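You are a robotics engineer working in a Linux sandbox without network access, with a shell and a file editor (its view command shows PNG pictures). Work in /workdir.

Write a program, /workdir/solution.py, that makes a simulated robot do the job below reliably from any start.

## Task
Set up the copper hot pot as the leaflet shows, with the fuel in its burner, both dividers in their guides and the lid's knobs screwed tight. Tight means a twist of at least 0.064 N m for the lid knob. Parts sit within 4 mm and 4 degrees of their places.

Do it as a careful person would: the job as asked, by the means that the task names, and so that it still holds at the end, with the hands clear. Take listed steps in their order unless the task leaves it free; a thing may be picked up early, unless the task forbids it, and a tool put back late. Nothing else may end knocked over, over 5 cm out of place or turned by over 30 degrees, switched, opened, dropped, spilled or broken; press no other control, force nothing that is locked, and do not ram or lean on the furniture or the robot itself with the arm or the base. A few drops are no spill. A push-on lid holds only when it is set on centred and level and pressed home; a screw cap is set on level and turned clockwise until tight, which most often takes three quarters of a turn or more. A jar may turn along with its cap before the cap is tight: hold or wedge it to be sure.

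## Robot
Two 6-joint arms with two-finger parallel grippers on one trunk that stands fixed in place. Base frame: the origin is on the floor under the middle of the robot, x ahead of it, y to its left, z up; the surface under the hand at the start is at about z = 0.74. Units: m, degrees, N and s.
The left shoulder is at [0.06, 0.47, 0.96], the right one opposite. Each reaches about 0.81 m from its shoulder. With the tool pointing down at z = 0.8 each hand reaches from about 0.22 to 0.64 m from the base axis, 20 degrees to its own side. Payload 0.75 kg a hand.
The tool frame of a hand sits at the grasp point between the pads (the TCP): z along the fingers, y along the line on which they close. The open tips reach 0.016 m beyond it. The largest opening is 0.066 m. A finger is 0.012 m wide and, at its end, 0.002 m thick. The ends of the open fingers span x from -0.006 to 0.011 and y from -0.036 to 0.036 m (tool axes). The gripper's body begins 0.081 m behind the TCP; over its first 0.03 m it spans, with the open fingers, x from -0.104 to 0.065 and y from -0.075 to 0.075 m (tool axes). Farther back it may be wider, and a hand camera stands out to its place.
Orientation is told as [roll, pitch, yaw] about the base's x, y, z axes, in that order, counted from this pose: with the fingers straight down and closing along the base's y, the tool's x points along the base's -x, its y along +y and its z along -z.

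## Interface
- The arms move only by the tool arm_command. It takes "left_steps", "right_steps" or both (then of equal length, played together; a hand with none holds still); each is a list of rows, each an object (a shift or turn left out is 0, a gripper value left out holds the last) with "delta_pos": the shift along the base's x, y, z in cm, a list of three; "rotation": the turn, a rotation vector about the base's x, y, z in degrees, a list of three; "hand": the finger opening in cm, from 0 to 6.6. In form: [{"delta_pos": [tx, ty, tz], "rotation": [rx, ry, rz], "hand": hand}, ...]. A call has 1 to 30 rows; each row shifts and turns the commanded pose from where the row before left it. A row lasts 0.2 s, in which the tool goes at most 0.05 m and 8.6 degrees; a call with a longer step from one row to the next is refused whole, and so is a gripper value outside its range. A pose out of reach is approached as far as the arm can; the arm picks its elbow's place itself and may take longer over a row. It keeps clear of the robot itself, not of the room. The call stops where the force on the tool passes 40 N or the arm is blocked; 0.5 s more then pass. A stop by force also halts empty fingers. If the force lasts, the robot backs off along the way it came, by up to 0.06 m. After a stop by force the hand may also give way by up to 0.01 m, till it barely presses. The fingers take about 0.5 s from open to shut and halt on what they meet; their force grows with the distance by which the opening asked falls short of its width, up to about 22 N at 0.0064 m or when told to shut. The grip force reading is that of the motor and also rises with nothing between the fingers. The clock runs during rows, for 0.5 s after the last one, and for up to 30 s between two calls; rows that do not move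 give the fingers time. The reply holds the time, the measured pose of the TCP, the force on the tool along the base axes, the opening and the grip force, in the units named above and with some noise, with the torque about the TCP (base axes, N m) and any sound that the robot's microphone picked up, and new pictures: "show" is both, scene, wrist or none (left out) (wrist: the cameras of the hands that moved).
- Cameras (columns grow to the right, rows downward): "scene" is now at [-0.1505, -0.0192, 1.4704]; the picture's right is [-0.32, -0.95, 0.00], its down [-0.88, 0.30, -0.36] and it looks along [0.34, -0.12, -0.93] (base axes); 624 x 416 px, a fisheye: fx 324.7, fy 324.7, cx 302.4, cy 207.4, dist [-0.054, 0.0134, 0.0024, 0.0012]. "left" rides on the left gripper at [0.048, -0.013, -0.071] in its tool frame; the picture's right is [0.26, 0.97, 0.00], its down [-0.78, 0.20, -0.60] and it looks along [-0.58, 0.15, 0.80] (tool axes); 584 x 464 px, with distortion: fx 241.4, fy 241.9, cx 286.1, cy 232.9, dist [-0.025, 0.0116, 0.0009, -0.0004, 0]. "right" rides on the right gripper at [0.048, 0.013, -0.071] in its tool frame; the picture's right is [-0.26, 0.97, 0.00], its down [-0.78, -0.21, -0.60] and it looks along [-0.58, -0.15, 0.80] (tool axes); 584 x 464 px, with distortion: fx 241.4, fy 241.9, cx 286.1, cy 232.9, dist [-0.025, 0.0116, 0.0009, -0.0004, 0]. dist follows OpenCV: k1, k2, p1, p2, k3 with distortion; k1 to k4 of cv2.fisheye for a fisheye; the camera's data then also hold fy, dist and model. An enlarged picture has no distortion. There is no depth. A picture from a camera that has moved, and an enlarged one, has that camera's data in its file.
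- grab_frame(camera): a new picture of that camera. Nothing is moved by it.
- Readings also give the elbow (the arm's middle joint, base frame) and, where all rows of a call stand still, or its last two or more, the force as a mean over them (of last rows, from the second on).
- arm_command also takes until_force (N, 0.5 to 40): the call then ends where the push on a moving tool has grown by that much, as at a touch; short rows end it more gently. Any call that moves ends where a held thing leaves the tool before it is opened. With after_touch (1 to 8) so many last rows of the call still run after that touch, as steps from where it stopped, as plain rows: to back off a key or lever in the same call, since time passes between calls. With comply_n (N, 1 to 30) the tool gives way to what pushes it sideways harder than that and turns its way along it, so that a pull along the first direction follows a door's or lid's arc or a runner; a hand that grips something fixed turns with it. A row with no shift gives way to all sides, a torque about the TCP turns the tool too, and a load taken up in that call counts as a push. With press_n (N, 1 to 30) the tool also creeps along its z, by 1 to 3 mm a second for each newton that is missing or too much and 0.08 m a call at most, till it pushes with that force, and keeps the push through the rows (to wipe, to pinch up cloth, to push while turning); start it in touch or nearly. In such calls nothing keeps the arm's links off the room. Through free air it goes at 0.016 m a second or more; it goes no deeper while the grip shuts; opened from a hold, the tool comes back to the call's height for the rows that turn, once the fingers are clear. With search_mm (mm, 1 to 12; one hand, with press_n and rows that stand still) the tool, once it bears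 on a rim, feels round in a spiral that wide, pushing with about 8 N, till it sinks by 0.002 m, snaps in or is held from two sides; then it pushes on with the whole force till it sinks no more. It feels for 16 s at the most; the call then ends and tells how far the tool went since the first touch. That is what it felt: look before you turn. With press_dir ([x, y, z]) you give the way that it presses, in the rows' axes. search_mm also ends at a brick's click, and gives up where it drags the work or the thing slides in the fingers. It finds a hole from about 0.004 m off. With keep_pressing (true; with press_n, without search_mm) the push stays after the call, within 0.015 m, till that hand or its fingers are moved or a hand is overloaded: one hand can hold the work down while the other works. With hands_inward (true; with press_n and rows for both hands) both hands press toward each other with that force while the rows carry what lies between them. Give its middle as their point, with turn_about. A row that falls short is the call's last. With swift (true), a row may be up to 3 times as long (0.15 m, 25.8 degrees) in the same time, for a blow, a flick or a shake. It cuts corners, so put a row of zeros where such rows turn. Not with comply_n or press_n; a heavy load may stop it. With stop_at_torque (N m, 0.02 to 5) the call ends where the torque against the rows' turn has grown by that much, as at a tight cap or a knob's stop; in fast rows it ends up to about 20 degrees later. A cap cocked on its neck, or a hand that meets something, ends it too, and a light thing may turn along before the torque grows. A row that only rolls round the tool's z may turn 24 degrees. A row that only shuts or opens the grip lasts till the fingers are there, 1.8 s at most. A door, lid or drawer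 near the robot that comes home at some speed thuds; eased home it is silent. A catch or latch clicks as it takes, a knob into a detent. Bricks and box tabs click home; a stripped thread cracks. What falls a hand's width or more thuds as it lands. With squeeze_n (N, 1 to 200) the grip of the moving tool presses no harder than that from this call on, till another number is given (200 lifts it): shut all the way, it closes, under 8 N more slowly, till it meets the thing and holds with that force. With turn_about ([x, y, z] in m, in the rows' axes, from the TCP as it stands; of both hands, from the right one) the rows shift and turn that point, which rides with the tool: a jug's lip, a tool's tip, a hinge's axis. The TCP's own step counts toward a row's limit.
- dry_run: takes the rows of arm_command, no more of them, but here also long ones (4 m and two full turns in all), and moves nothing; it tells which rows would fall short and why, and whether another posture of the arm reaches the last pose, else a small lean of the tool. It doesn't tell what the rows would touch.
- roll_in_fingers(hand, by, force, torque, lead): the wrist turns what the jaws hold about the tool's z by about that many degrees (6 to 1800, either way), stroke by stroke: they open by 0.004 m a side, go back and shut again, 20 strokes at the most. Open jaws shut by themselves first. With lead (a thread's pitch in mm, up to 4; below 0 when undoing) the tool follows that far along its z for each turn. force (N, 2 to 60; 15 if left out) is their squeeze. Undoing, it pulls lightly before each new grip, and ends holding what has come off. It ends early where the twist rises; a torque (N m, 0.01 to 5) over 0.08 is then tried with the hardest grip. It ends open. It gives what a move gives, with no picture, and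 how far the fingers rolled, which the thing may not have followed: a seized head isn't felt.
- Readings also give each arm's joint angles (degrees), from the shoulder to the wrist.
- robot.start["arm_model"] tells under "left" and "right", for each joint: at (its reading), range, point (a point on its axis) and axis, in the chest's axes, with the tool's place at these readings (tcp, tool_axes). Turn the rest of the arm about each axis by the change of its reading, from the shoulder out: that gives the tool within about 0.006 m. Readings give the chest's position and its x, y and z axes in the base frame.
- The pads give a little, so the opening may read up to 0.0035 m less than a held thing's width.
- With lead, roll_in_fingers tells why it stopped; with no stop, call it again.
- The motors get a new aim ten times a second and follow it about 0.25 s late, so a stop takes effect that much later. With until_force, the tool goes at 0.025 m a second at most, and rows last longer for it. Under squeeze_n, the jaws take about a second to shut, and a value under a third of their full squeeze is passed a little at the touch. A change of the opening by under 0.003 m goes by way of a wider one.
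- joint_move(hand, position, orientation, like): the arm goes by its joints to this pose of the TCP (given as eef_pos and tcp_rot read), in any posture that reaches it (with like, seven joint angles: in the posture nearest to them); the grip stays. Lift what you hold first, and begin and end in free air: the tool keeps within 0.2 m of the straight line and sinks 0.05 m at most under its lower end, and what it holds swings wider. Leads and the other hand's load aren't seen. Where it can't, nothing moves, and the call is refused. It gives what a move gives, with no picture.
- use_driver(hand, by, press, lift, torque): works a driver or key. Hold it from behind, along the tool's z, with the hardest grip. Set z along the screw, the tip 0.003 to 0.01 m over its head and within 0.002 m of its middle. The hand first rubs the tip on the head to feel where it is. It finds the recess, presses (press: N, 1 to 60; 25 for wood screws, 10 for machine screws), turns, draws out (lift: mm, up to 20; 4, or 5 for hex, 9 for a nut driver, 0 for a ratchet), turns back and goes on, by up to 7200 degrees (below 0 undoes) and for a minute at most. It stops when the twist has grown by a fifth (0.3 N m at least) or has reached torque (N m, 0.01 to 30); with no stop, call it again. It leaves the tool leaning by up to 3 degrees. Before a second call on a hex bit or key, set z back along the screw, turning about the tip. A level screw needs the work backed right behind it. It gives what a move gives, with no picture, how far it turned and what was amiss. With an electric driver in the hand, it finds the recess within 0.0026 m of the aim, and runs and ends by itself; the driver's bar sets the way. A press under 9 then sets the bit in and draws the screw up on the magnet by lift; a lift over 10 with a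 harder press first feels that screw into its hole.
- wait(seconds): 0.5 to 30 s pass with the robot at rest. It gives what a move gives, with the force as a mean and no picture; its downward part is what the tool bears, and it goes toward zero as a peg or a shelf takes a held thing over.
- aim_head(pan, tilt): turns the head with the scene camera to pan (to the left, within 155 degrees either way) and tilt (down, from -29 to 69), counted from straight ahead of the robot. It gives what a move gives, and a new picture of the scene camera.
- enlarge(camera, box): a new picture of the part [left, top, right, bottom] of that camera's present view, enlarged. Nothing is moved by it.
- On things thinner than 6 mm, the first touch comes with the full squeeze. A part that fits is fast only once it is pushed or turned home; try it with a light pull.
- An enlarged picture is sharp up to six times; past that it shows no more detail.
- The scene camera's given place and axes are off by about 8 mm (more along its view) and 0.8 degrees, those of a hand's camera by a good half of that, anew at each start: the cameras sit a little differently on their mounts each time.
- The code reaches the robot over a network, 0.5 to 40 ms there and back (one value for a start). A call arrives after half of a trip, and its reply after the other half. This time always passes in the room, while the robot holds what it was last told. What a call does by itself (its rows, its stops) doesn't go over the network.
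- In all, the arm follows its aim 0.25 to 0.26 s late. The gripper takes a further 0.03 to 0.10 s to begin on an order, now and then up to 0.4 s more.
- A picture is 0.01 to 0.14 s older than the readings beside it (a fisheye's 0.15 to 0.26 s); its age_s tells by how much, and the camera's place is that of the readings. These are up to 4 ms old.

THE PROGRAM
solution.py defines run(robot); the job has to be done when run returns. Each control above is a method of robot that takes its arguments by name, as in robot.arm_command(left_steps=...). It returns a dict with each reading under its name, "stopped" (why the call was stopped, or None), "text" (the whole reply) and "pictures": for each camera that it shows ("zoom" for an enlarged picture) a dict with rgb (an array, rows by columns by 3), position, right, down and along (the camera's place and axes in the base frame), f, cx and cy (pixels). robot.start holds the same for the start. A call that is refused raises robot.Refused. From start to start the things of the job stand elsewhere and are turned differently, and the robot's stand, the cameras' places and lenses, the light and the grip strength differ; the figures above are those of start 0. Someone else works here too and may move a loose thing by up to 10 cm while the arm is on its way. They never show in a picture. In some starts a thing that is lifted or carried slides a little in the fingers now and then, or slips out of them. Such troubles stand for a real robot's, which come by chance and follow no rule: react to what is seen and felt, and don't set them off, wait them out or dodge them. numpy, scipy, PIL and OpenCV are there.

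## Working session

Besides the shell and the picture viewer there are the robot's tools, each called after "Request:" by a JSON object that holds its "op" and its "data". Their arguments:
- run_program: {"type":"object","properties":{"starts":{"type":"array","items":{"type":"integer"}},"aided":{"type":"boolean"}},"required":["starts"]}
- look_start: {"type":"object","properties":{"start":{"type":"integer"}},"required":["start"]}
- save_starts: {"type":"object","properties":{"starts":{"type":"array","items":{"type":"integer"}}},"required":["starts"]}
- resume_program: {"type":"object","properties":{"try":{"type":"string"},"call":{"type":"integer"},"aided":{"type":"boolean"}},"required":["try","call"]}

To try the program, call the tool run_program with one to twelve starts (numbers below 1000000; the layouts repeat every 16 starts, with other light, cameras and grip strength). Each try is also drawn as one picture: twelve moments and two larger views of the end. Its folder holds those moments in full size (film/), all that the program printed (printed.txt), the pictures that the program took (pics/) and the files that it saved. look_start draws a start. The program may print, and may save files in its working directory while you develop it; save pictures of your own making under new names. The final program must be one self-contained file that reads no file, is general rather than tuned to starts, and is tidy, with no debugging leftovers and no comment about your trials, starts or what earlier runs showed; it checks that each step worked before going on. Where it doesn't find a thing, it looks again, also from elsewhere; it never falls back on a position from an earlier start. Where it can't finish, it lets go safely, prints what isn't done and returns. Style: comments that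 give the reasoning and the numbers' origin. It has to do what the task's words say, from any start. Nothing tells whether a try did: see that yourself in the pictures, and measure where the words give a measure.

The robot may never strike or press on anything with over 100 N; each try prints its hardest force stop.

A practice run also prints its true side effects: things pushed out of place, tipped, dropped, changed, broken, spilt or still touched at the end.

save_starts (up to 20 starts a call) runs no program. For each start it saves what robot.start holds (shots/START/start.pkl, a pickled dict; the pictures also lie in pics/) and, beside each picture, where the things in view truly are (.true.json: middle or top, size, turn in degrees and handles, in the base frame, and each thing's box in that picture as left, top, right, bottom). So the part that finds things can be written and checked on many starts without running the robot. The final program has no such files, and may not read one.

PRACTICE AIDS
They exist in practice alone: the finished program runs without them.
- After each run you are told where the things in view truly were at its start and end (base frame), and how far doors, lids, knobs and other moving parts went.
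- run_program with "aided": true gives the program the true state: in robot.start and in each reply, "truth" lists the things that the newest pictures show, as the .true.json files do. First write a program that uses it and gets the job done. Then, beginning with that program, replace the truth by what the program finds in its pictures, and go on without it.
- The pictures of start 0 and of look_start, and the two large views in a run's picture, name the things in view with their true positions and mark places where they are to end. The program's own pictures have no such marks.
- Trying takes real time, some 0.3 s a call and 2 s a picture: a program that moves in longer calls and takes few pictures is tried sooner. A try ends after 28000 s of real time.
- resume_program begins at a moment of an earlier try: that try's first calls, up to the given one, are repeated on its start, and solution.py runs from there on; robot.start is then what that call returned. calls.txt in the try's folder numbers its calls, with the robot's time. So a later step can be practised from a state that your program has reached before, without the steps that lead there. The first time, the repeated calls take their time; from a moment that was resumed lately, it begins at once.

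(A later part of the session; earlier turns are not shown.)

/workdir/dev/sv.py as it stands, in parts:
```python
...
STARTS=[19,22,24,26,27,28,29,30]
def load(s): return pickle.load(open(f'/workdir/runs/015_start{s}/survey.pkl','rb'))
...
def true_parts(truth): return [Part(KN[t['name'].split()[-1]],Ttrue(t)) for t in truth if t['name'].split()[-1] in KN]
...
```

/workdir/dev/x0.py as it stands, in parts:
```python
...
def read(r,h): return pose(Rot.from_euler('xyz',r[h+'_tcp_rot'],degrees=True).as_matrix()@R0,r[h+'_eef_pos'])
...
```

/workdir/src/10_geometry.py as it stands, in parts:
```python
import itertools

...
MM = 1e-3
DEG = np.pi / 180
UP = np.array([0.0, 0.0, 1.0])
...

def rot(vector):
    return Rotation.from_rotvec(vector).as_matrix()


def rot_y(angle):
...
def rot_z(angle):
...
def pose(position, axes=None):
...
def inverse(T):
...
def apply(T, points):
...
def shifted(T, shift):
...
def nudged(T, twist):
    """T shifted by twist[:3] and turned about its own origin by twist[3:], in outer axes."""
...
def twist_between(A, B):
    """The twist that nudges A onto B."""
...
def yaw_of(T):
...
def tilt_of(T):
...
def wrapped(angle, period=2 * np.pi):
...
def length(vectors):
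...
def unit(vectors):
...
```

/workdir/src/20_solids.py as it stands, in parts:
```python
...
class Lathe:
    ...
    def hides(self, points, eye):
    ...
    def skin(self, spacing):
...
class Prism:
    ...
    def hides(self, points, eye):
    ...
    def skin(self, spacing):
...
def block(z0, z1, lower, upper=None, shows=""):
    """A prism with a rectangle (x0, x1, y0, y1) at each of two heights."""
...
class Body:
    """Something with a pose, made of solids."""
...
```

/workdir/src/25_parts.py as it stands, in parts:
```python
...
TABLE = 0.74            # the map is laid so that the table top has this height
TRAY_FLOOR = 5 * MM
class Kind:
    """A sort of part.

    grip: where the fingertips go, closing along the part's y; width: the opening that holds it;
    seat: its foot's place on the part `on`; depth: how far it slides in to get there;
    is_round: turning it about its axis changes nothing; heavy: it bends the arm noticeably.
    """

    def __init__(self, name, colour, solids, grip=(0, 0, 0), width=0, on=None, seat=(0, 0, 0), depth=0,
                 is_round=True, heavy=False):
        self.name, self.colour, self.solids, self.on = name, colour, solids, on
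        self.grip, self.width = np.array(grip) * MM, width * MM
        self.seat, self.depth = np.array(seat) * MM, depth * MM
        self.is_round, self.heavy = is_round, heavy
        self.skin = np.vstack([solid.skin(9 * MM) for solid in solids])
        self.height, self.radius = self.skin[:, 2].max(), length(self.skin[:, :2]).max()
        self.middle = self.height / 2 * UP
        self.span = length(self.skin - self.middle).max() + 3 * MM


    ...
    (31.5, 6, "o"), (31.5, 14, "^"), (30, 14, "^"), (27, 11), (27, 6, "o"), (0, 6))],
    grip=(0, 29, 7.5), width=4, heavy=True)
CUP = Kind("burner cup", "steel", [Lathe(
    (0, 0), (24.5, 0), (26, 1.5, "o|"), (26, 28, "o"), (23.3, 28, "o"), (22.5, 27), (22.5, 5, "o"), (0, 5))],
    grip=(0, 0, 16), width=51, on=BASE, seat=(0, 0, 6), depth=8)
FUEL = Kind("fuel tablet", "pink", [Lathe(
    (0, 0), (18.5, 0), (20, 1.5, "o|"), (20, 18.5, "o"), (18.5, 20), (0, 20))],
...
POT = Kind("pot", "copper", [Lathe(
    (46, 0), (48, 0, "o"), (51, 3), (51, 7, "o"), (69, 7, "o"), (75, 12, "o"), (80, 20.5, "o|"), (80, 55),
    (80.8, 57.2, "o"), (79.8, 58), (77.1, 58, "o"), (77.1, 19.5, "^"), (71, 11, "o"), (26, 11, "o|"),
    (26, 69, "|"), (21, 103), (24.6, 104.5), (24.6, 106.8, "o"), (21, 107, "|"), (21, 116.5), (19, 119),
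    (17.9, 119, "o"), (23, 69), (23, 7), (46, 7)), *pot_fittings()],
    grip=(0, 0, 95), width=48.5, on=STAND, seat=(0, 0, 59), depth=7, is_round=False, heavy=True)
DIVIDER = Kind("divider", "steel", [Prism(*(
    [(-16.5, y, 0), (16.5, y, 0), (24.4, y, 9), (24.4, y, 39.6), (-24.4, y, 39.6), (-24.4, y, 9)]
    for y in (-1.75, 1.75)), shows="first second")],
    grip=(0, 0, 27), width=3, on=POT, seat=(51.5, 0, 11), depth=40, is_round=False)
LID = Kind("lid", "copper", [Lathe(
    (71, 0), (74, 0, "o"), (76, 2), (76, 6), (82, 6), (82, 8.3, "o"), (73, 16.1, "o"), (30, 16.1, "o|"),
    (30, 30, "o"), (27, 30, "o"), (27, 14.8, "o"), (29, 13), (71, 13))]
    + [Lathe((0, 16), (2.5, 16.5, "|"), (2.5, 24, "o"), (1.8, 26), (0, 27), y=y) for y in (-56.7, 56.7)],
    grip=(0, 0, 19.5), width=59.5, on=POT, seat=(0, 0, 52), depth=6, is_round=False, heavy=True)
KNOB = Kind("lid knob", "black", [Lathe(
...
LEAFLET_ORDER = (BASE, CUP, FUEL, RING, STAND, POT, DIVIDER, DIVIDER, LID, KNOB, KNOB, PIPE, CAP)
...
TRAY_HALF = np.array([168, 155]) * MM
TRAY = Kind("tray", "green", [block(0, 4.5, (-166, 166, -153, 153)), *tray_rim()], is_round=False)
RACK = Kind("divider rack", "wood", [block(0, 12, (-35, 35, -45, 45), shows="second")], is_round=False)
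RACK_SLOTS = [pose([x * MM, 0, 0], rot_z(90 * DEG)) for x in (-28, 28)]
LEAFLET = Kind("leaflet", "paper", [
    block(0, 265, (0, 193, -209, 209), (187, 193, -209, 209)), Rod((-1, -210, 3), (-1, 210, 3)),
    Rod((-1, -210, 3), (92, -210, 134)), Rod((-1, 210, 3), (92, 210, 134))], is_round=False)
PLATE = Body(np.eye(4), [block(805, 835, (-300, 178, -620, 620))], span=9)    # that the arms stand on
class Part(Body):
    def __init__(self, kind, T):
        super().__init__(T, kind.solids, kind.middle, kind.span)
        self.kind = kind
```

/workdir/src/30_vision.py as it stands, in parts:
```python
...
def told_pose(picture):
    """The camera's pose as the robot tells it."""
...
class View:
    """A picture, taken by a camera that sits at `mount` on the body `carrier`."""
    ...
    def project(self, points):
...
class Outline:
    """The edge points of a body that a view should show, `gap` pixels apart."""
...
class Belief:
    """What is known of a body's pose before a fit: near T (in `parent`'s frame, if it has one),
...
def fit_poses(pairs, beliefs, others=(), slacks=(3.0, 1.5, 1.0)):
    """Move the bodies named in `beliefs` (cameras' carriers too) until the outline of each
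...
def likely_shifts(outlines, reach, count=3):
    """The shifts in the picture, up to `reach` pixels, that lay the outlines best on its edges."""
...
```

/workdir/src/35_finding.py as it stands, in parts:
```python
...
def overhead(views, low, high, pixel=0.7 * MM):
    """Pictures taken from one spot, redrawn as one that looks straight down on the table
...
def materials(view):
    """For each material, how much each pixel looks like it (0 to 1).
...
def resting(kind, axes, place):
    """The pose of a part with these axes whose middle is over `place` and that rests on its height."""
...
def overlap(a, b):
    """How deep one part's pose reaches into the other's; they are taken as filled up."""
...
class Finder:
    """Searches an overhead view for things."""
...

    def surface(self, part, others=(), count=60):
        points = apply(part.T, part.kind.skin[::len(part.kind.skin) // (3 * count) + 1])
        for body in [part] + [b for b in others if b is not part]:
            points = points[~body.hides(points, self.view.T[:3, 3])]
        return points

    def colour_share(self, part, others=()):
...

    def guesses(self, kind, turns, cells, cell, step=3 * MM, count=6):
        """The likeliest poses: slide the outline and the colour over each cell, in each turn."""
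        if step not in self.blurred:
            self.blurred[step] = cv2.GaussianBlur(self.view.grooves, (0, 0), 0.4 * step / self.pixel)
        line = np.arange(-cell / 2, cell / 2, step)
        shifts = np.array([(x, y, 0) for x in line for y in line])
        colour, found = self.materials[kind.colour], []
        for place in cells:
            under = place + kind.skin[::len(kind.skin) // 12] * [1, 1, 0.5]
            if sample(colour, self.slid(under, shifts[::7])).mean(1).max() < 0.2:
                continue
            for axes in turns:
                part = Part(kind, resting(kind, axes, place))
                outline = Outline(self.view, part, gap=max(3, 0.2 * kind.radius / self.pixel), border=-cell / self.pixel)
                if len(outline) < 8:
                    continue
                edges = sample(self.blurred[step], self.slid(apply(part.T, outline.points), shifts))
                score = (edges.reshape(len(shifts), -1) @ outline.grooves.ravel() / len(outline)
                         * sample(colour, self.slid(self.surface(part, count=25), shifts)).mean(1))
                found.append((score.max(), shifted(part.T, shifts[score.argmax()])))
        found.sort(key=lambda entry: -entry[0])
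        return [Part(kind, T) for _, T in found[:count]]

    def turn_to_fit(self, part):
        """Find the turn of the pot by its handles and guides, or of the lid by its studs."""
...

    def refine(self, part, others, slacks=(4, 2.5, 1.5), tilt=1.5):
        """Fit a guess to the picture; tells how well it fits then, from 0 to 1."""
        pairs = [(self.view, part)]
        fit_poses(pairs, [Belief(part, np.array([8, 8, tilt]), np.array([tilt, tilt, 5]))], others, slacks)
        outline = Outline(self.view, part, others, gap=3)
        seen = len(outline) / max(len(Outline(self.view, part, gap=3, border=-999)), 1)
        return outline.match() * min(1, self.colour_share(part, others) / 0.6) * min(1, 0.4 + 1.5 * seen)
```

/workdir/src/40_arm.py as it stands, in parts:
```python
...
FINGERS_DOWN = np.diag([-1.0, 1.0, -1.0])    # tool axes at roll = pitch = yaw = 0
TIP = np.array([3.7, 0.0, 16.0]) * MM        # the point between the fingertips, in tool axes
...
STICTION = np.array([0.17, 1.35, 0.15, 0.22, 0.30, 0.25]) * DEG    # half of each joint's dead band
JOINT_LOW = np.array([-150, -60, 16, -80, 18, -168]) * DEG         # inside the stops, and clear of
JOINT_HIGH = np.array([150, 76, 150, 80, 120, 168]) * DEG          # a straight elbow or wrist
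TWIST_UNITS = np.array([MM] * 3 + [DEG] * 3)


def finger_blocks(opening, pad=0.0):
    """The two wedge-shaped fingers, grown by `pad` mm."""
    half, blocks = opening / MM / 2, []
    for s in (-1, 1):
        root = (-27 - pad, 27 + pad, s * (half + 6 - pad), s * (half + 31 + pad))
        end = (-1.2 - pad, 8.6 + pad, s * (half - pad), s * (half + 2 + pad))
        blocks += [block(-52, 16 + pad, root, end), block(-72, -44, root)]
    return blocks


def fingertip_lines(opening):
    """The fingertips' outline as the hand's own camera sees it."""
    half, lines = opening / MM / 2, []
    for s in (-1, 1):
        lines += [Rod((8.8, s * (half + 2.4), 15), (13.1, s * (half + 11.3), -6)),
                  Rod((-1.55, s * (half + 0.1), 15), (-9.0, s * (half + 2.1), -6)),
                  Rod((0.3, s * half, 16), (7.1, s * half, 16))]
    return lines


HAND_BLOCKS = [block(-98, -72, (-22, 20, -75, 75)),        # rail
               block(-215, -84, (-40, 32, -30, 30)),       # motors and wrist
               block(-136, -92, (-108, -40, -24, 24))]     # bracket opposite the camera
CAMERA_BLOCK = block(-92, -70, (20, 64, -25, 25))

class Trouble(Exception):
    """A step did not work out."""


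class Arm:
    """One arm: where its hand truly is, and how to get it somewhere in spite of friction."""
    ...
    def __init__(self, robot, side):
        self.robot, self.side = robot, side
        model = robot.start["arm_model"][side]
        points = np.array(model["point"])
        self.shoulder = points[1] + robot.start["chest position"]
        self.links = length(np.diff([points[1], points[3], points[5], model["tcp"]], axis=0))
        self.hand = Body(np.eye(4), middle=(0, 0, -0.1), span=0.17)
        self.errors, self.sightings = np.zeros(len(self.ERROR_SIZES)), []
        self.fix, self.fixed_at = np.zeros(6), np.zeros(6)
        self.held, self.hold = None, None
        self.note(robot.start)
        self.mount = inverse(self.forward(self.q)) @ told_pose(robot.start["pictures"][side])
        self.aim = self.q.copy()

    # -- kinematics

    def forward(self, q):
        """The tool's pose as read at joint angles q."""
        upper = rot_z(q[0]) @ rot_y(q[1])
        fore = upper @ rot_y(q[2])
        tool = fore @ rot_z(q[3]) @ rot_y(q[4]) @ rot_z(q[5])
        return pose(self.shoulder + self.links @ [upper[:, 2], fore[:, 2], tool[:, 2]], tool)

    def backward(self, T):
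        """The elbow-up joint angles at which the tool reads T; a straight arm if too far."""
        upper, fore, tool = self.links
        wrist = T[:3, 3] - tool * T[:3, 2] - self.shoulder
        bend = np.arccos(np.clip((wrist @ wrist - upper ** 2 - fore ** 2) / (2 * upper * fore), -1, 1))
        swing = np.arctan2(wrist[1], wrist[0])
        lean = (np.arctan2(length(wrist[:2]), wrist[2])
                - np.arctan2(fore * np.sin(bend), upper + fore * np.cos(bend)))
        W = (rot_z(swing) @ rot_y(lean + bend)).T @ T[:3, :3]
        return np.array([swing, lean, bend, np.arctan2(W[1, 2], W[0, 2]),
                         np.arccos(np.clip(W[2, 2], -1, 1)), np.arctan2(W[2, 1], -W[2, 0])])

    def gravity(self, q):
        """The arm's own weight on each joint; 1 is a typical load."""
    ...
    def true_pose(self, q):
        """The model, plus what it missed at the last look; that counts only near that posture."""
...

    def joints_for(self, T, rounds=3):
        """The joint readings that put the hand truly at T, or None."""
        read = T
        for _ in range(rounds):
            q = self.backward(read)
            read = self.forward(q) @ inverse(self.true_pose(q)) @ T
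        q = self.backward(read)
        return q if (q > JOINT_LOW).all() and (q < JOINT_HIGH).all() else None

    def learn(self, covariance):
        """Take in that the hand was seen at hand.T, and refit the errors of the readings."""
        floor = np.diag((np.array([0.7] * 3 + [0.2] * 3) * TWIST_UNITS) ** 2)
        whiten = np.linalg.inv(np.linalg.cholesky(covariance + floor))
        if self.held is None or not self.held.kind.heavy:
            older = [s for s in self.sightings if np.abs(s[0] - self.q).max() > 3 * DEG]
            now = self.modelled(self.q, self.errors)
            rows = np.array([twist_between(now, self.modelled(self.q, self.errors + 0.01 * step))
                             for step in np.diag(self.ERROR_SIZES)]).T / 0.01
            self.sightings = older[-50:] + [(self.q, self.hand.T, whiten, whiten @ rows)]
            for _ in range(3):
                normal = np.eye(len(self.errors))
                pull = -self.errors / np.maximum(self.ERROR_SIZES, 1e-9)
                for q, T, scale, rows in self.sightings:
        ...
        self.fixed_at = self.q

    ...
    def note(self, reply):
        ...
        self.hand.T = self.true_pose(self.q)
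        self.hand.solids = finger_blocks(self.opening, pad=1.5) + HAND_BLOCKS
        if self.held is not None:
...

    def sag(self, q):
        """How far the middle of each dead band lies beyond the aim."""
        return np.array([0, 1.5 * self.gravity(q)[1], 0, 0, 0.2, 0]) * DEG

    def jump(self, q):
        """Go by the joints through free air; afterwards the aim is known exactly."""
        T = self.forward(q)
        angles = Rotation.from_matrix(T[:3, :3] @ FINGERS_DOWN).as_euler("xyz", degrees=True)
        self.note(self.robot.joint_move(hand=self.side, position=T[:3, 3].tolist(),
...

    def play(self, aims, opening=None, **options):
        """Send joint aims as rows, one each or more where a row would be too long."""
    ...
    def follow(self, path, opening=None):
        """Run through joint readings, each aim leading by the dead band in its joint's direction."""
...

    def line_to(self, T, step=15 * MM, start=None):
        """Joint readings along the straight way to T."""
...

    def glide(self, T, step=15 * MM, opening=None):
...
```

```bash
cd /workdir
python3 - <<'E'
s=open('src/25_parts.py').read()
R=[("    is_round: turning it about its axis changes nothing; heavy: it bends the arm noticeably.","    clear: the height over the seat from which it can leave sideways, if that is more;\n    is_round: turning it about its axis changes nothing; weight: in N, where the arm feels it."),
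("                 is_round=True, heavy=False):","                 clear=0, is_round=True, weight=0.0):"),
("self.seat, self.depth = np.array(seat) * MM, depth * MM","self.seat, self.depth, self.clear = np.array(seat) * MM, depth * MM, max(clear, depth) * MM"),
("self.is_round, self.heavy = is_round, heavy","self.is_round, self.weight = is_round, weight"),
("grip=(0, 29, 7.5), width=4, heavy=True)","grip=(0, 58.2, 7), width=3.5)"),
("seat=(0, 0, 6), depth=8)\nPOT","seat=(0, 0, 6), depth=8, clear=43, weight=1.0)\nPOT"),
("depth=7, is_round=False, heavy=True)","depth=7, is_round=False, weight=5.0)"),
("depth=40, is_round=False)","depth=40, clear=47, is_round=False)"),
("depth=6, is_round=False, heavy=True)","depth=6, clear=67,\n    is_round=False, weight=3.2)"),
("        self.kind = kind\n","""        self.kind = kind
        self.anchor = T       # where it was last measured with care; later fits start from this
        self.seated = False   # it is in its place in the hot pot
        self.lost = False
""")]
for a,b in R:
    assert a in s,a; s=s.replace(a,b)
open('src/25_parts.py','w').write(s)

s=open('src/35_finding.py').read()
s=s.replace("step=3 * MM, count=6","step=2 * MM, count=6").replace("outline = Outline(self.view, part, gap=max(3, 0.2 * kind.radius / self.pixel), border=-cell / self.pixel)","gap = max(3, 0.15 * kind.radius / self.pixel)\n                outline = Outline(self.view, part, gap=gap, border=-cell / self.pixel)")
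open('src/35_finding.py','w').write(s)

s=open('src/40_arm.py').read()
a=s.index('def finger_blocks'); b=s.index('def fingertip_lines')
s=s[:a]+'''def tool_pose(tips, yaw, tilt=0.0):
    """The tool with its fingertips at `tips`, pointing down and by `tilt` toward `yaw`."""
    return pose(tips, rot_z(yaw) @ rot_y(-tilt) @ FINGERS_DOWN) @ pose(-TIP)


@functools.lru_cache(None)
def finger_blocks(opening_mm, pad=0.0):
    """The two wedge-shaped fingers, grown by `pad` mm."""
    half, blocks = opening_mm / 2, []
    for s in (-1, 1):
        root = (-27 - pad, 27 + pad, s * (half + 6 - pad), s * (half + 31 + pad))
        end = (-1.2 - pad, 8.6 + pad, s * (half - 0.4 * pad), s * (half + 2 + pad))
        blocks += [block(-52, 16 + pad, root, end), block(-72, -44, root)]
    return blocks


'''+s[b:]
s=s.replace('''

class Trouble''','''
HAND_SKIN = np.vstack([solid.skin(14 * MM) for solid in HAND_BLOCKS + [CAMERA_BLOCK]])


@functools.lru_cache(None)
def finger_skin(opening_mm):
    points = np.vstack([solid.skin(5 * MM) for solid in finger_blocks(opening_mm)])
    return points[(points[:, 2] > -15 * MM) | (np.arange(len(points)) % 4 == 0)]


class Trouble''')
s=s.replace('''    def backward(self, T):
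        """The elbow-up joint angles at which the tool reads T; a straight arm if too far."""''','''    def backward(self, T, least_bend=0.0):
        """The elbow-up joint angles at which the tool reads T; a stretched arm if too far."""''')
s=s.replace("(2 * upper * fore), -1, 1))\n","(2 * upper * fore), -1, 1))\n        bend = max(bend, least_bend)\n")
a=s.index('    def joints_for'); b=s.index('    def learn')
s=s[:a]+'''    def nearest_joints(self, T, rounds=3):
        """The joint readings that put the hand truly at T, or as near as the arm stretches."""
        q = self.backward(T, LEAST_BEND)
        for _ in range(rounds):
            q = self.backward(self.forward(q) @ inverse(self.true_pose(q)) @ T, LEAST_BEND)
        return q

    def strain(self, T):
        """How awkward it is to hold the hand at T: 1 near a joint's limit, infinite past it."""
        if length(T[:3, 3] - self.links[2] * T[:3, 2] - self.shoulder) > self.links[:2].sum() + 0.03:
            return np.inf
        q = self.nearest_joints(T, rounds=1)
        room = np.minimum(q - JOINT_LOW, JOINT_HIGH - q) / (np.array([10, 10, 22, 70, 30, 110]) * DEG)
        return np.inf if room.min() < 0 else float((np.clip(1 - room, 0, 1) ** 2).sum())

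'''+s[b:]
s=s.replace("TWIST_UNITS =","LEAST_BEND = 11 * DEG\nTWIST_UNITS =")
s=s.replace("if self.held is None or not self.held.kind.heavy:","if self.load < 2:")
s=s.replace("finger_blocks(self.opening, pad=1.5)","finger_blocks(round(self.opening / MM), 1.5)")
s=s.replace("self.held, self.hold = None, None\n","self.held, self.hold, self.load = None, None, 0.0\n")
s=s.replace('''        self.mount = inverse(self.forward(self.q)) @ told_pose(robot.start["pictures"][side])
        self.aim = self.q.copy()
''','''        self.aim = self.q.copy()
        self.mount = self.camera_mount(robot.start["pictures"][side])
        self.sign = np.sign(self.shoulder[1])
        # At rest the hand is high and far out, where it hides nothing from the head's camera.
        self.rest = self.backward(tool_pose([0.30, 0.58 * self.sign, 1.0], 24 * DEG * self.sign))

    def camera_mount(self, picture):
        """Where the camera truly sits on the hand, from the way it sees the fingertips."""
        told = inverse(self.forward(self.q)) @ told_pose(picture)
        tips, camera = Body(np.eye(4), fingertip_lines(self.opening)), Body(told)
        view, fits = View(picture, camera, np.eye(4)), []
        for depth in np.arange(-8, 9, 4) * MM:
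            camera.T = start = told @ pose(depth * UP)
            outline = Outline(view, tips, gap=2)
            for shift in likely_shifts([outline], 40, 2):
                camera.T = start @ pose([*(-shift * length(TIP - camera.at) / view.focal), 0])
                fit_poses([(view, tips)], [Belief(camera, 6, 0.5, told)], slacks=(5, 3, 1.5, 1))
                fits.append((Outline(view, tips, gap=2).match(), camera.T))
        match, T = max(fits, key=lambda fit: fit[0])
        return T if match > 0.45 else told
''')
a=s.index('    def sag'); b=s.index('    def jump')
s=s[:a]+'''    def sag(self, q):
        """How far the middle of each dead band lies beyond the aim. Shoulder and elbow give
        way to a load by 5.3 mrad for each N m."""
        reach = length((self.forward(q)[:3, 3] - self.shoulder)[:2])
        levers = np.array([0, reach, reach - self.links[0] * np.sin(q[1]), 0, 0, 0])
        return np.array([0, 1.5 * self.gravity(q)[1], 0, 0, 0.2, 0]) * DEG + 5.3e-3 * self.load * levers

'''+s[b:]
a=s.index('    def line_to')
s=s[:a]+'''    def glide(self, T, step=8 * MM, opening=None):
        """Go straight to T; it ends within 1 to 3 mm of it."""
        start = self.hand.T
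        twist = twist_between(start, T)
        count = int(max(length(twist[:3]) / step, length(twist[3:]) / (4 * DEG))) + 1
        self.follow([self.nearest_joints(nudged(start, twist * k / count)) for k in range(1, count + 1)], opening)

    def settle(self, T, across=0.5, up=1.2, turn=1.0, point=TIP, pulses=12):
        """Bring `point` of the tool to where T has it, within so many mm and degrees.

        A steady push makes a joint stick and then jump. So each joint gets a pulse of one row
        to the edge of its dead band and is relaxed to the middle again, where it does not creep.
        It gives up where something is in the way.
        """
        goal = T @ pose(point)
        for pulse in range(pulses + 1):
            now = self.hand.T @ pose(point)
            miss = twist_between(now, goal)
            if (length(miss[:2]) < across * MM and abs(miss[2]) < up * MM
                    and length(miss[3:]) < turn * DEG):
                return True
            slopes = np.array([twist_between(now, self.true_pose(self.q + 1e-5 * e) @ pose(point))
                               for e in np.eye(6)]).T / 1e-5
            lag = self.aim + self.sag(self.q) - self.q
            if pulse == pulses or length(slopes[:3] @ (lag - np.clip(lag, -STICTION, STICTION))) > 7 * MM:
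                return False
            weight = 2 / (np.array([across, across, up, turn, turn, turn]) * TWIST_UNITS)
            freedom = np.array([1, 1, 2, 2, 2, 4]) * DEG
            for _ in range(2):
                system = np.vstack([slopes * weight[:, None], np.diag(1 / freedom)])
                step = np.linalg.lstsq(system, np.r_[miss * weight, np.zeros(6)], rcond=None)[0]
                if abs(miss[2]) < 0.8 * up * MM and abs(step[1]) < 0.15 * DEG:
                    freedom[1] /= 300    # the shoulder is the coarsest: leave it alone if possible
            middle = self.aim + 0.85 * step
            self.play([middle + np.clip(step / (0.04 * DEG), -1, 1) * STICTION, middle])

    def relax(self):
        """Aim at where the arm is, so that it pushes on nothing."""
        self.play([self.q - self.sag(self.q)])

    def grip(self, opening, rows=2, **options):
        self.play([self.aim] * rows, opening, **options)
'''
open('src/40_arm.py','w').write(s)
s=open('src/10_geometry.py').read().replace("import itertools","import functools")
s=s.replace('''def rot(vector):
    return Rotation.from_rotvec(vector).as_matrix()''','''def rot(vector):
    return cv2.Rodrigues(np.asarray(vector, float))[0]''')
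s+='''

def aligned(T, axis, wanted, pivot=(0, 0, 0)):
    """T turned the shortest way, about its point `pivot`, so that its `axis` points along `wanted`."""
    now = T[:3, :3] @ axis
    cross = np.cross(now, wanted)
    axes = rot(unit(cross) * np.arctan2(length(cross), now @ wanted)) @ T[:3, :3]
    return pose(apply(T, pivot) - axes @ pivot, axes)
'''
open('src/10_geometry.py','w').write(s)
E
cat > src/50_table.py <<'E'


# ---------------------------------------------------------------- the map of the table

AREA = np.array([[0.14, -0.70], [0.92, 0.76]])    # corners of what the arms reach, and a bit more
SEEN = 0.42      # a part's true pose matches 0.5 to 0.9 of its outline; a wrong one 0.1 to 0.35


class Moved(Trouble):
    """A thing is not where the map has it."""


def cells_over(low, high, cell):
    return [np.array([x, y, TABLE]) for x in np.arange(low[0] + cell / 2, high[0], cell)
            for y in np.arange(low[1] + cell / 2, high[1], cell)]


class Table:
    """Where everything is. The head stays still, so its camera ties the map together;
    each picture from a hand tells where that hand truly is among the things."""

    def __init__(self, robot, arms):
        self.robot, self.arms = robot, arms
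        self.parts = [Part(kind, np.eye(4)) for kind in LEAFLET_ORDER]
        for part in self.parts:
            part.lost = True
        self.trays, self.furniture, self.edge = [], [PLATE], None
        robot.aim_head(pan=0, tilt=52)    # this puts the whole table in the middle of the picture
        picture = robot.grab_frame(camera="scene")["pictures"]["scene"]
        self.head = Body(told_pose(picture))
        self.wide_view = View(picture, self.head, np.eye(4))

    def part(self, kind):
        return next(p for p in self.parts + self.furniture[1:] if p.kind is kind)

    @property
    def known(self):
        return [p for p in self.parts if not p.lost]

    @property
    def screens(self):
        """Everything that can hide something else."""
        return self.known + self.furniture + self.trays + [arm.hand for arm in self.arms]

    def into_trays(self, place):
        """How far a place lies inside a tray's outline; negative outside."""
        return max((TRAY_HALF - np.abs(apply(inverse(t.T), place)[:2])).min() for t in self.trays) if self.trays else -1

    def into_table(self, place):
        return cv2.pointPolygonTest(self.edge, (float(place[0]), float(place[1])), True)

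    def floor_at(self, place):
        return np.array([place[0], place[1], TABLE + TRAY_FLOOR * (self.into_trays(place) > 0)])

    # -- the head's camera

    def zoom(self, middle, size):
        corner = np.clip(np.round(middle - size / 2), 0, self.wide_view.size - size).astype(int)
        box = [*corner.tolist(), *(corner + size).tolist()]
        picture = self.robot.enlarge(camera="scene", box=box)["pictures"]["zoom"]
        return View(picture, self.head, inverse(told_pose(self.wide_view.picture)) @ told_pose(picture))

    def close_up(self, point):
        return self.zoom(self.wide_view.project(point), 96)

    def finder(self, low, high):
        """Photograph an area in tiles of 124 pixels, which are enlarged five times."""
        pixels = self.wide_view.project(np.array(cells_over(low, high, 0.02)))
        first, last = pixels.min(0) - 5, pixels.max(0) + 5
        counts = np.ceil((last - first) / 118).astype(int)
        tiles = [self.zoom(first + (last - first) * (np.array(index) + 0.5) / counts, 124)
                 for index in np.ndindex(*counts)]
        return Finder(overhead(tiles, low, high))

    def find_furniture(self, finder):
        """The trays, the rack and the leaflet, which all face the robot, and the table's edge."""
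        self.trays, self.furniture = [], [PLATE]
        turns = [rot_z(a * DEG) for a in range(-21, 22, 3)]
        for tray in finder.guesses(TRAY, turns, cells_over(*AREA, 0.2), 0.2, 10 * MM, 30):
            if all(length(tray.at - other.at) > 0.28 for other in self.trays):
                if finder.refine(tray, [], (14, 8, 4, 2), tilt=0.1) > 0.15:
                    self.trays.append(tray)
        on_trays = [self.floor_at(c) for c in cells_over(*AREA, 0.07) if self.into_trays(c) > 0]
        for kind, cells, cell, step in ((LEAFLET, cells_over(*AREA, 0.2), 0.2, 5 * MM), (RACK, on_trays, 0.09, 3 * MM)):
            fits = [(finder.refine(guess, [], (8, 4, 2), tilt=0.1), guess)
                    for guess in finder.guesses(kind, turns, cells, cell, step)]
            self.furniture += [thing for match, thing in sorted(fits, key=lambda f: -f[0])[:1] if match > 0.25]
        marble = cv2.morphologyEx((finder.materials["marble"][::4, ::4] > 0.5).astype(np.uint8),
                                  cv2.MORPH_OPEN, np.ones((5, 5)))
        rows, columns = np.nonzero(marble)
        points = finder.ground(4 * np.stack([columns, rows], 1))
        marble[rows, columns] = ~PLATE.hides(points - [8 * MM, 0, 0], self.head.at)
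        labels = ndimage.label(marble)[0][rows, columns]
        large = (np.bincount(labels) > 0.08 * len(labels))[labels] & (labels > 0)
        self.edge = cv2.convexHull(points[large, :2].astype(np.float32))

    def candidates(self, finder, kind, turns, cells, cell):
        """Fitted poses of a kind of part, each with how well it fits."""
        fits = []
        for guess in finder.guesses(kind, turns, cells, cell, count=8):
            if all(length(guess.centre - other.centre) > 4 * MM or len(turns) > 1 for _, other in fits):
                guess.T = resting(kind, guess.T[:3, :3], self.floor_at(guess.centre))
                if kind in (POT, LID):
                    finder.refine(guess, self.screens, (6, 4, 2))
                    finder.turn_to_fit(guess)
                fits.append((finder.refine(guess, self.screens, (5, 3, 2, 1.5)), guess))
        return fits

    def recognise(self, finder, low, high):
        """Look for the lost parts, standing upright; the large ones first, since their
        rings and holes look like the small ones."""
        cells = [self.floor_at(c) for c in cells_over(low, high, 0.06)]
        for large in (True, False):
            fits = []
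            for kind in dict.fromkeys(p.kind for p in self.parts if p.lost and (p.kind.radius > 0.05) == large):
                if kind is DIVIDER:
                    slots = [Part(kind, rack.T @ slot) for rack in self.furniture[1:] if rack.kind is RACK
                             for slot in RACK_SLOTS]
                    fits += [(finder.refine(guess, self.screens, colour=False) + 0.1, guess) for guess in slots]
                else:
                    fits += self.candidates(finder, kind, [np.eye(3)], cells, 0.06)
            self.adopt(fits)

    def adopt(self, fits):
        for match, guess in sorted(fits, key=lambda fit: -fit[0]):
            part = next((p for p in self.parts if p.lost and p.kind is guess.kind), None)
            if part and match > SEEN and all(overlap(guess, other) < 5 * MM for other in self.known):
                part.T, part.anchor, part.lost = guess.T, guess.T, False

    def level_head(self, view):
        """Correct the told pose of the head's camera: the parts stand level on a known height."""
        beliefs = [Belief(self.head, np.array([1, 1, 12]), np.array([1.5, 1.5, 0.1]))]
        for part in self.known:
            T = resting(part.kind, rot_z(yaw_of(part.T)), self.floor_at(part.at))
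            beliefs.append(Belief(part, np.array([50, 50, 0.5]), np.array([0.5, 0.5, 3]), T))
        fit_poses([(view, p) for p in self.known], beliefs, self.screens, (4, 3, 2, 1.5, 1))
        for part in self.known:
            part.anchor = part.T

    def survey(self):
        """Make the map, in two rounds, since the first only serves to level the camera."""
        finder = self.finder(*AREA)
        for _ in range(2):
            for part in self.parts:
                part.lost = True
            self.find_furniture(finder)
            self.recognise(finder, *AREA)
            if self.known:
                self.level_head(finder.view)

    # -- the hands' cameras

    def matched(self, views, bodies):
        """The share of these bodies' outlines that is found in the views, and their number of points."""
        outlines = [Outline(view, body, self.screens) for view in views for body in bodies]
        count = sum(len(o) for o in outlines)
        return sum(o.match() * len(o) for o in outlines) / max(count, 1), count

    def locate_hand(self, arm, view, marks):
        """Set the hand's pose so that its picture shows the marks where the map has them."""
        hand, expected = arm.hand, arm.hand.T
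        best = (0.0, expected)
        # Before the arm's errors are learnt, the picture may be off by 10 mm and 8 degrees.
        for reach, shift, turn in ((14, 3, 1.2), (60, 9, 4))[len(arm.sightings) < 3:]:
            hand.T = expected
            outlines = [o for o in (Outline(view, m, self.screens, 7) for m in marks) if len(o) > 5]
            if not outlines:
                break
            points = np.vstack([apply(o.body.T, o.points) for o in outlines])
            spread = np.array([shift] * 3 + [turn] * 3) * TWIST_UNITS
            middle, slopes = view.project(points).mean(0), []
            for twist in np.diag(spread):
                hand.T = nudged(expected, 0.01 * twist)
                slopes.append((view.project(points).mean(0) - middle) / 0.01)
            for offset in likely_shifts(outlines, reach, 2 if reach < 20 else 5):
                hand.T = nudged(expected, spread * (offset @ np.linalg.pinv(slopes)))
                fit_poses([(view, o.body) for o in outlines], [Belief(hand, shift, turn, expected)],
                          self.screens, (3, 2, 1.2) if reach < 20 else (7, 5, 3, 2, 1.2))
                surprise = length(twist_between(expected, hand.T) / spread)
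                best = max(best, (self.matched([view], marks)[0] - 0.01 * surprise, hand.T), key=lambda b: b[0])
            if best[0] > SEEN + 0.08:
                break
        hand.T = best[1] if best[0] > SEEN - 0.05 else expected
        return best[0] > SEEN - 0.05

    def refit(self, views, part, starts, shift, turn, good=0.6):
        """Fit one part from each of these poses, until one fits well; keeps the best."""
        best = (-1.0, part.T)
        for start in starts:
            part.T = start
            fit_poses([(v, part) for v in views], [Belief(part, shift, turn)], self.screens, (6, 4, 2.5, 1.5, 1))
            best = max(best, (self.matched(views, [part])[0] - 0.02 * (start is not starts[0]), part.T),
                       key=lambda b: b[0])
            if best[0] > good:
                break
        part.T = best[1]
        return best[0]

    def locate_held(self, arm, views):
        """A part may slide along the pads or pivot between them."""
        pivot = arm.hand.T @ pose(TIP)
        slides = [(0, 0, 0)] + [(0, z, a) for z in (0, 4, 8, -4) for a in (0, -7, 7)][1:] + [(-4, 0, 0), (4, 0, 0)]
        starts = [pivot @ pose([x * MM, 0, z * MM], rot_y(a * DEG)) @ pose(-TIP) @ arm.hold for x, z, a in slides]
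        match = self.refit(views, arm.held, starts, 2.5, 3)
        if match > SEEN - 0.1:
            arm.hold = inverse(arm.hand.T) @ arm.held.T
        arm.held.T = arm.hand.T @ arm.hold
        return match

    def look(self, arm, target=None, with_head=False, doubtful=None):
        """Measure the hand, what it holds and the parts near it against each other.

        target must be seen where the map has it; doubtful is a part that may be well off its pose.
        """
        picture = self.robot.grab_frame(camera=arm.side)["pictures"][arm.side]
        view = View(picture, arm.hand, arm.mount)
        tips = apply(arm.hand.T, TIP)
        views = [view] + ([self.close_up((tips + 2 * target.centre) / 3)] if with_head else [])
        marks = [p for p in self.known if p not in (arm.held, doubtful) and length(p.at - tips) < 0.4]
        located = self.locate_hand(arm, view, marks)
        beliefs = [Belief(arm.hand, 3, 1) if located else Belief(arm.hand, 2, 0.5)]
        if arm.held:
            self.locate_held(arm, [view])
            beliefs.append(Belief(arm.held, 1.5, 2, parent=arm.hand))
        if doubtful:
            tilts = [nudged(doubtful.T, np.r_[0, 0, rise, rot_z(a)[:, 0] * rise / doubtful.kind.radius])
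                     for rise in (3 * MM, 6 * MM) for a in np.arange(4) * np.pi / 2]
            self.refit(views, doubtful, [doubtful.T, shifted(doubtful.T, 6 * MM * UP)] + tilts, 3, 4)
            beliefs.append(Belief(doubtful, 3, 4))
        outlines = [Outline(v, p, self.screens) for v in views for p in marks]
        pairs = [(o.view, o.body) for o in outlines if o.match() > 0.25 or (o.body is target and len(o))]
        beliefs += [Belief(p, np.array([1.2, 1.2, 0.4]), np.array([0.4, 0.4, 1.5]), p.anchor)
                    for p in dict.fromkeys(body for _, body in pairs)]
        pairs += [(v, p) for v in views for p in (arm.held, doubtful) if p]
        covariance = fit_poses(pairs, beliefs, self.screens, (3, 2, 1.3, 1) if with_head else (2, 1))[arm.hand]
        if arm.held:
            arm.hold = inverse(arm.hand.T) @ arm.held.T
        if located or (with_head and arm.held):
            arm.learn(covariance)
        arm.note(arm.reply)
        if target:
            match, count = self.matched(views, [target])
            if count > 25 and match < SEEN - 0.12:
                raise Moved(f"the {target.kind.name} is not where it was")
        return views
E
python3 - <<'E'
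s=open('/workdir/src/35_finding.py').read()
s=s.replace('''    def surface(self''','''    def ground(self, pixels):
        """The points of the table top that these pixels show."""
        eye = self.view.T[:3, 3]
        rays = np.c_[(pixels - self.view.centre) / self.view.focal, np.ones(len(pixels))] @ self.view.T[:3, :3].T
        return eye + rays * (TABLE - eye[2]) / rays[:, 2:]

    def surface(self''')
s=s.replace("tilt=1.5):","tilt=1.5, colour=True):").replace("        return outline.match() * min(1, self.colour_share(part, others) / 0.6) * min(1, 0.4 + 1.5 * seen)","        share = self.colour_share(part, others) if colour else 1\n        return outline.match() * min(1, share / 0.6) * min(1, 0.4 + 1.5 * seen)")
open('/workdir/src/35_finding.py','w').write(s)
E
cat > dev/t_survey.py <<'E'
from sv import *
cams=pickle.load(open('cams015.pkl','rb'))
class Fake:
    def aim_head(s,**k): pass
    def grab_frame(s,camera): return {'pictures':{camera:s.next}}
def setup(s):
    r=Fake(); r.start,truth,r.next,tiles,looks=load(s); arms=[Arm(r,h) for h in ('left','right')]
    for a in arms: a.hand.T=a.forward(a.rest)
    T=Table(r,arms); T.finder=lambda lo,hi:Finder(overhead([View(t,T.head,inverse(T.head.T)@told_pose(t)) for t in tiles],lo,hi))
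    T.survey(); return r,T,arms,truth,looks
if __name__=='__main__':
  for s in STARTS[int(sys.argv[1]):int(sys.argv[2])]:
    t0=time.time(); r,T,arms,truth,looks=setup(s); W=cams[s]@inverse(T.head.T); B=true_parts(truth); e=[]
    for p in T.known:
        b=min((b for b in B if b.kind is p.kind),key=lambda b:length(b.at-p.at)); e.append(length(apply(W,p.centre)-b.centre)/MM)
        if not p.kind.is_round and abs(wrapped(yaw_of(W@p.T)-yaw_of(b.T),np.pi))>1.5*DEG: print('YAW',p.kind.name,wrapped(yaw_of(W@p.T)-yaw_of(b.T),np.pi)/DEG)
    print(s,'lost',[p.kind.name for p in T.parts if p.lost],len(T.trays),len(T.furniture),'tilt %.2f maxerr %.1f'%(tilt_of(W)/DEG,max(e)),'edge %.3f'%(.35-T.into_table([.35,.05])),T.edge[:,0,1].min().round(2),T.edge[:,0,1].max().round(2),'%.0fs'%(time.time()-t0)); t0=time.time(); out=''
    for h,rep,r.next in looks:
        a=arms[h=='right']; a.note(rep); T0=a.hand.T; v=T.look(a); d=twist_between(T0,a.hand.T)
        out+='%.2f:%.0f/%.1f '%(T.matched(v,[p for p in T.known if length(p.at-a.hand.at)<.4])[0],length(d[:3])/MM,length(d[3:])/DEG)
    print('   ',out,'%.0fs'%(time.time()-t0))
E
cd dev; export OMP_NUM_THREADS=1; (python3 t_survey.py 0 4 > /tmp/a 2>&1 & python3 t_survey.py 4 8 > /tmp/b 2>&1; wait); cat /tmp/a /tmp/b
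```

```text
19 lost ['divider', 'divider'] 3 3 tilt 0.07 maxerr 7.1 edge 0.230 -0.56 0.64 33s
    0.72:3/2.6 0.73:3/0.8 0.68:2/0.8 0.74:8/3.0 0.68:3/0.4 0.75:6/3.5 0.79:4/1.3 0.75:10/1.3 0.74:5/0.6 0.75:3/0.3  5s
22 lost ['divider', 'divider'] 2 3 tilt 0.21 maxerr 1.4 edge 0.273 -0.57 0.63 30s
    0.66:12/1.5 0.74:3/0.4 0.72:4/0.8 0.71:2/0.4 0.67:0/0.2 0.71:13/1.8 0.74:6/0.5 0.72:3/1.0 0.76:1/0.1 0.75:2/0.3  6s
24 lost ['divider', 'divider'] 2 3 tilt 0.11 maxerr 1.6 edge 0.235 -0.51 0.69 26s
    0.63:7/7.4 0.66:4/0.8 0.79:3/0.4 0.70:2/0.4 0.69:5/1.2 0.74:11/3.3 0.76:4/0.6 0.72:1/1.1 0.71:1/0.0 0.75:1/0.1  4s
26 lost ['divider', 'divider'] 2 3 tilt 0.21 maxerr 1.4 edge 0.230 -0.56 0.64 26s
    0.58:5/2.7 0.64:1/0.4 0.68:2/1.3 0.62:3/0.7 0.55:1/0.0 0.73:9/4.7 0.84:6/0.6 0.76:2/0.2 0.78:1/0.3 0.76:2/0.4  4s
27 lost ['divider', 'divider'] 2 3 tilt 0.21 maxerr 3.1 edge 0.281 -0.47 0.73 31s
    0.66:5/5.4 0.73:4/0.3 0.71:3/0.5 0.72:1/0.3 0.76:2/0.5 0.71:13/2.0 0.75:10/0.6 0.72:8/0.9 0.75:2/0.3 0.78:3/0.7  4s
28 lost ['divider', 'divider'] 2 3 tilt 0.19 maxerr 1.3 edge 0.229 -0.47 0.72 29s
    0.62:7/3.5 0.64:3/0.3 0.72:3/0.6 0.67:2/0.5 0.62:2/0.6 0.62:13/3.7 0.73:12/2.3 0.75:5/3.6 0.72:2/0.2 0.80:3/0.4  7s
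29 lost ['divider', 'divider'] 2 3 tilt 0.14 maxerr 2.5 edge 0.278 -0.56 0.63 29s
    0.48:10/3.1 0.55:4/0.9 0.58:4/1.1 0.58:2/0.4 0.52:2/0.7 0.63:6/1.7 0.68:3/1.2 0.73:5/0.5 0.74:1/0.3 0.73:2/0.3  6s
30 lost ['divider', 'divider'] 2 3 tilt 0.17 maxerr 1.6 edge 0.230 -0.51 0.69 27s
    0.60:10/2.0 0.66:2/0.6 0.72:2/1.2 0.61:2/0.5 0.60:1/0.4 0.65:4/2.1 0.74:4/0.1 0.73:4/0.7 0.71:1/0.3 0.73:1/0.2  5s
```

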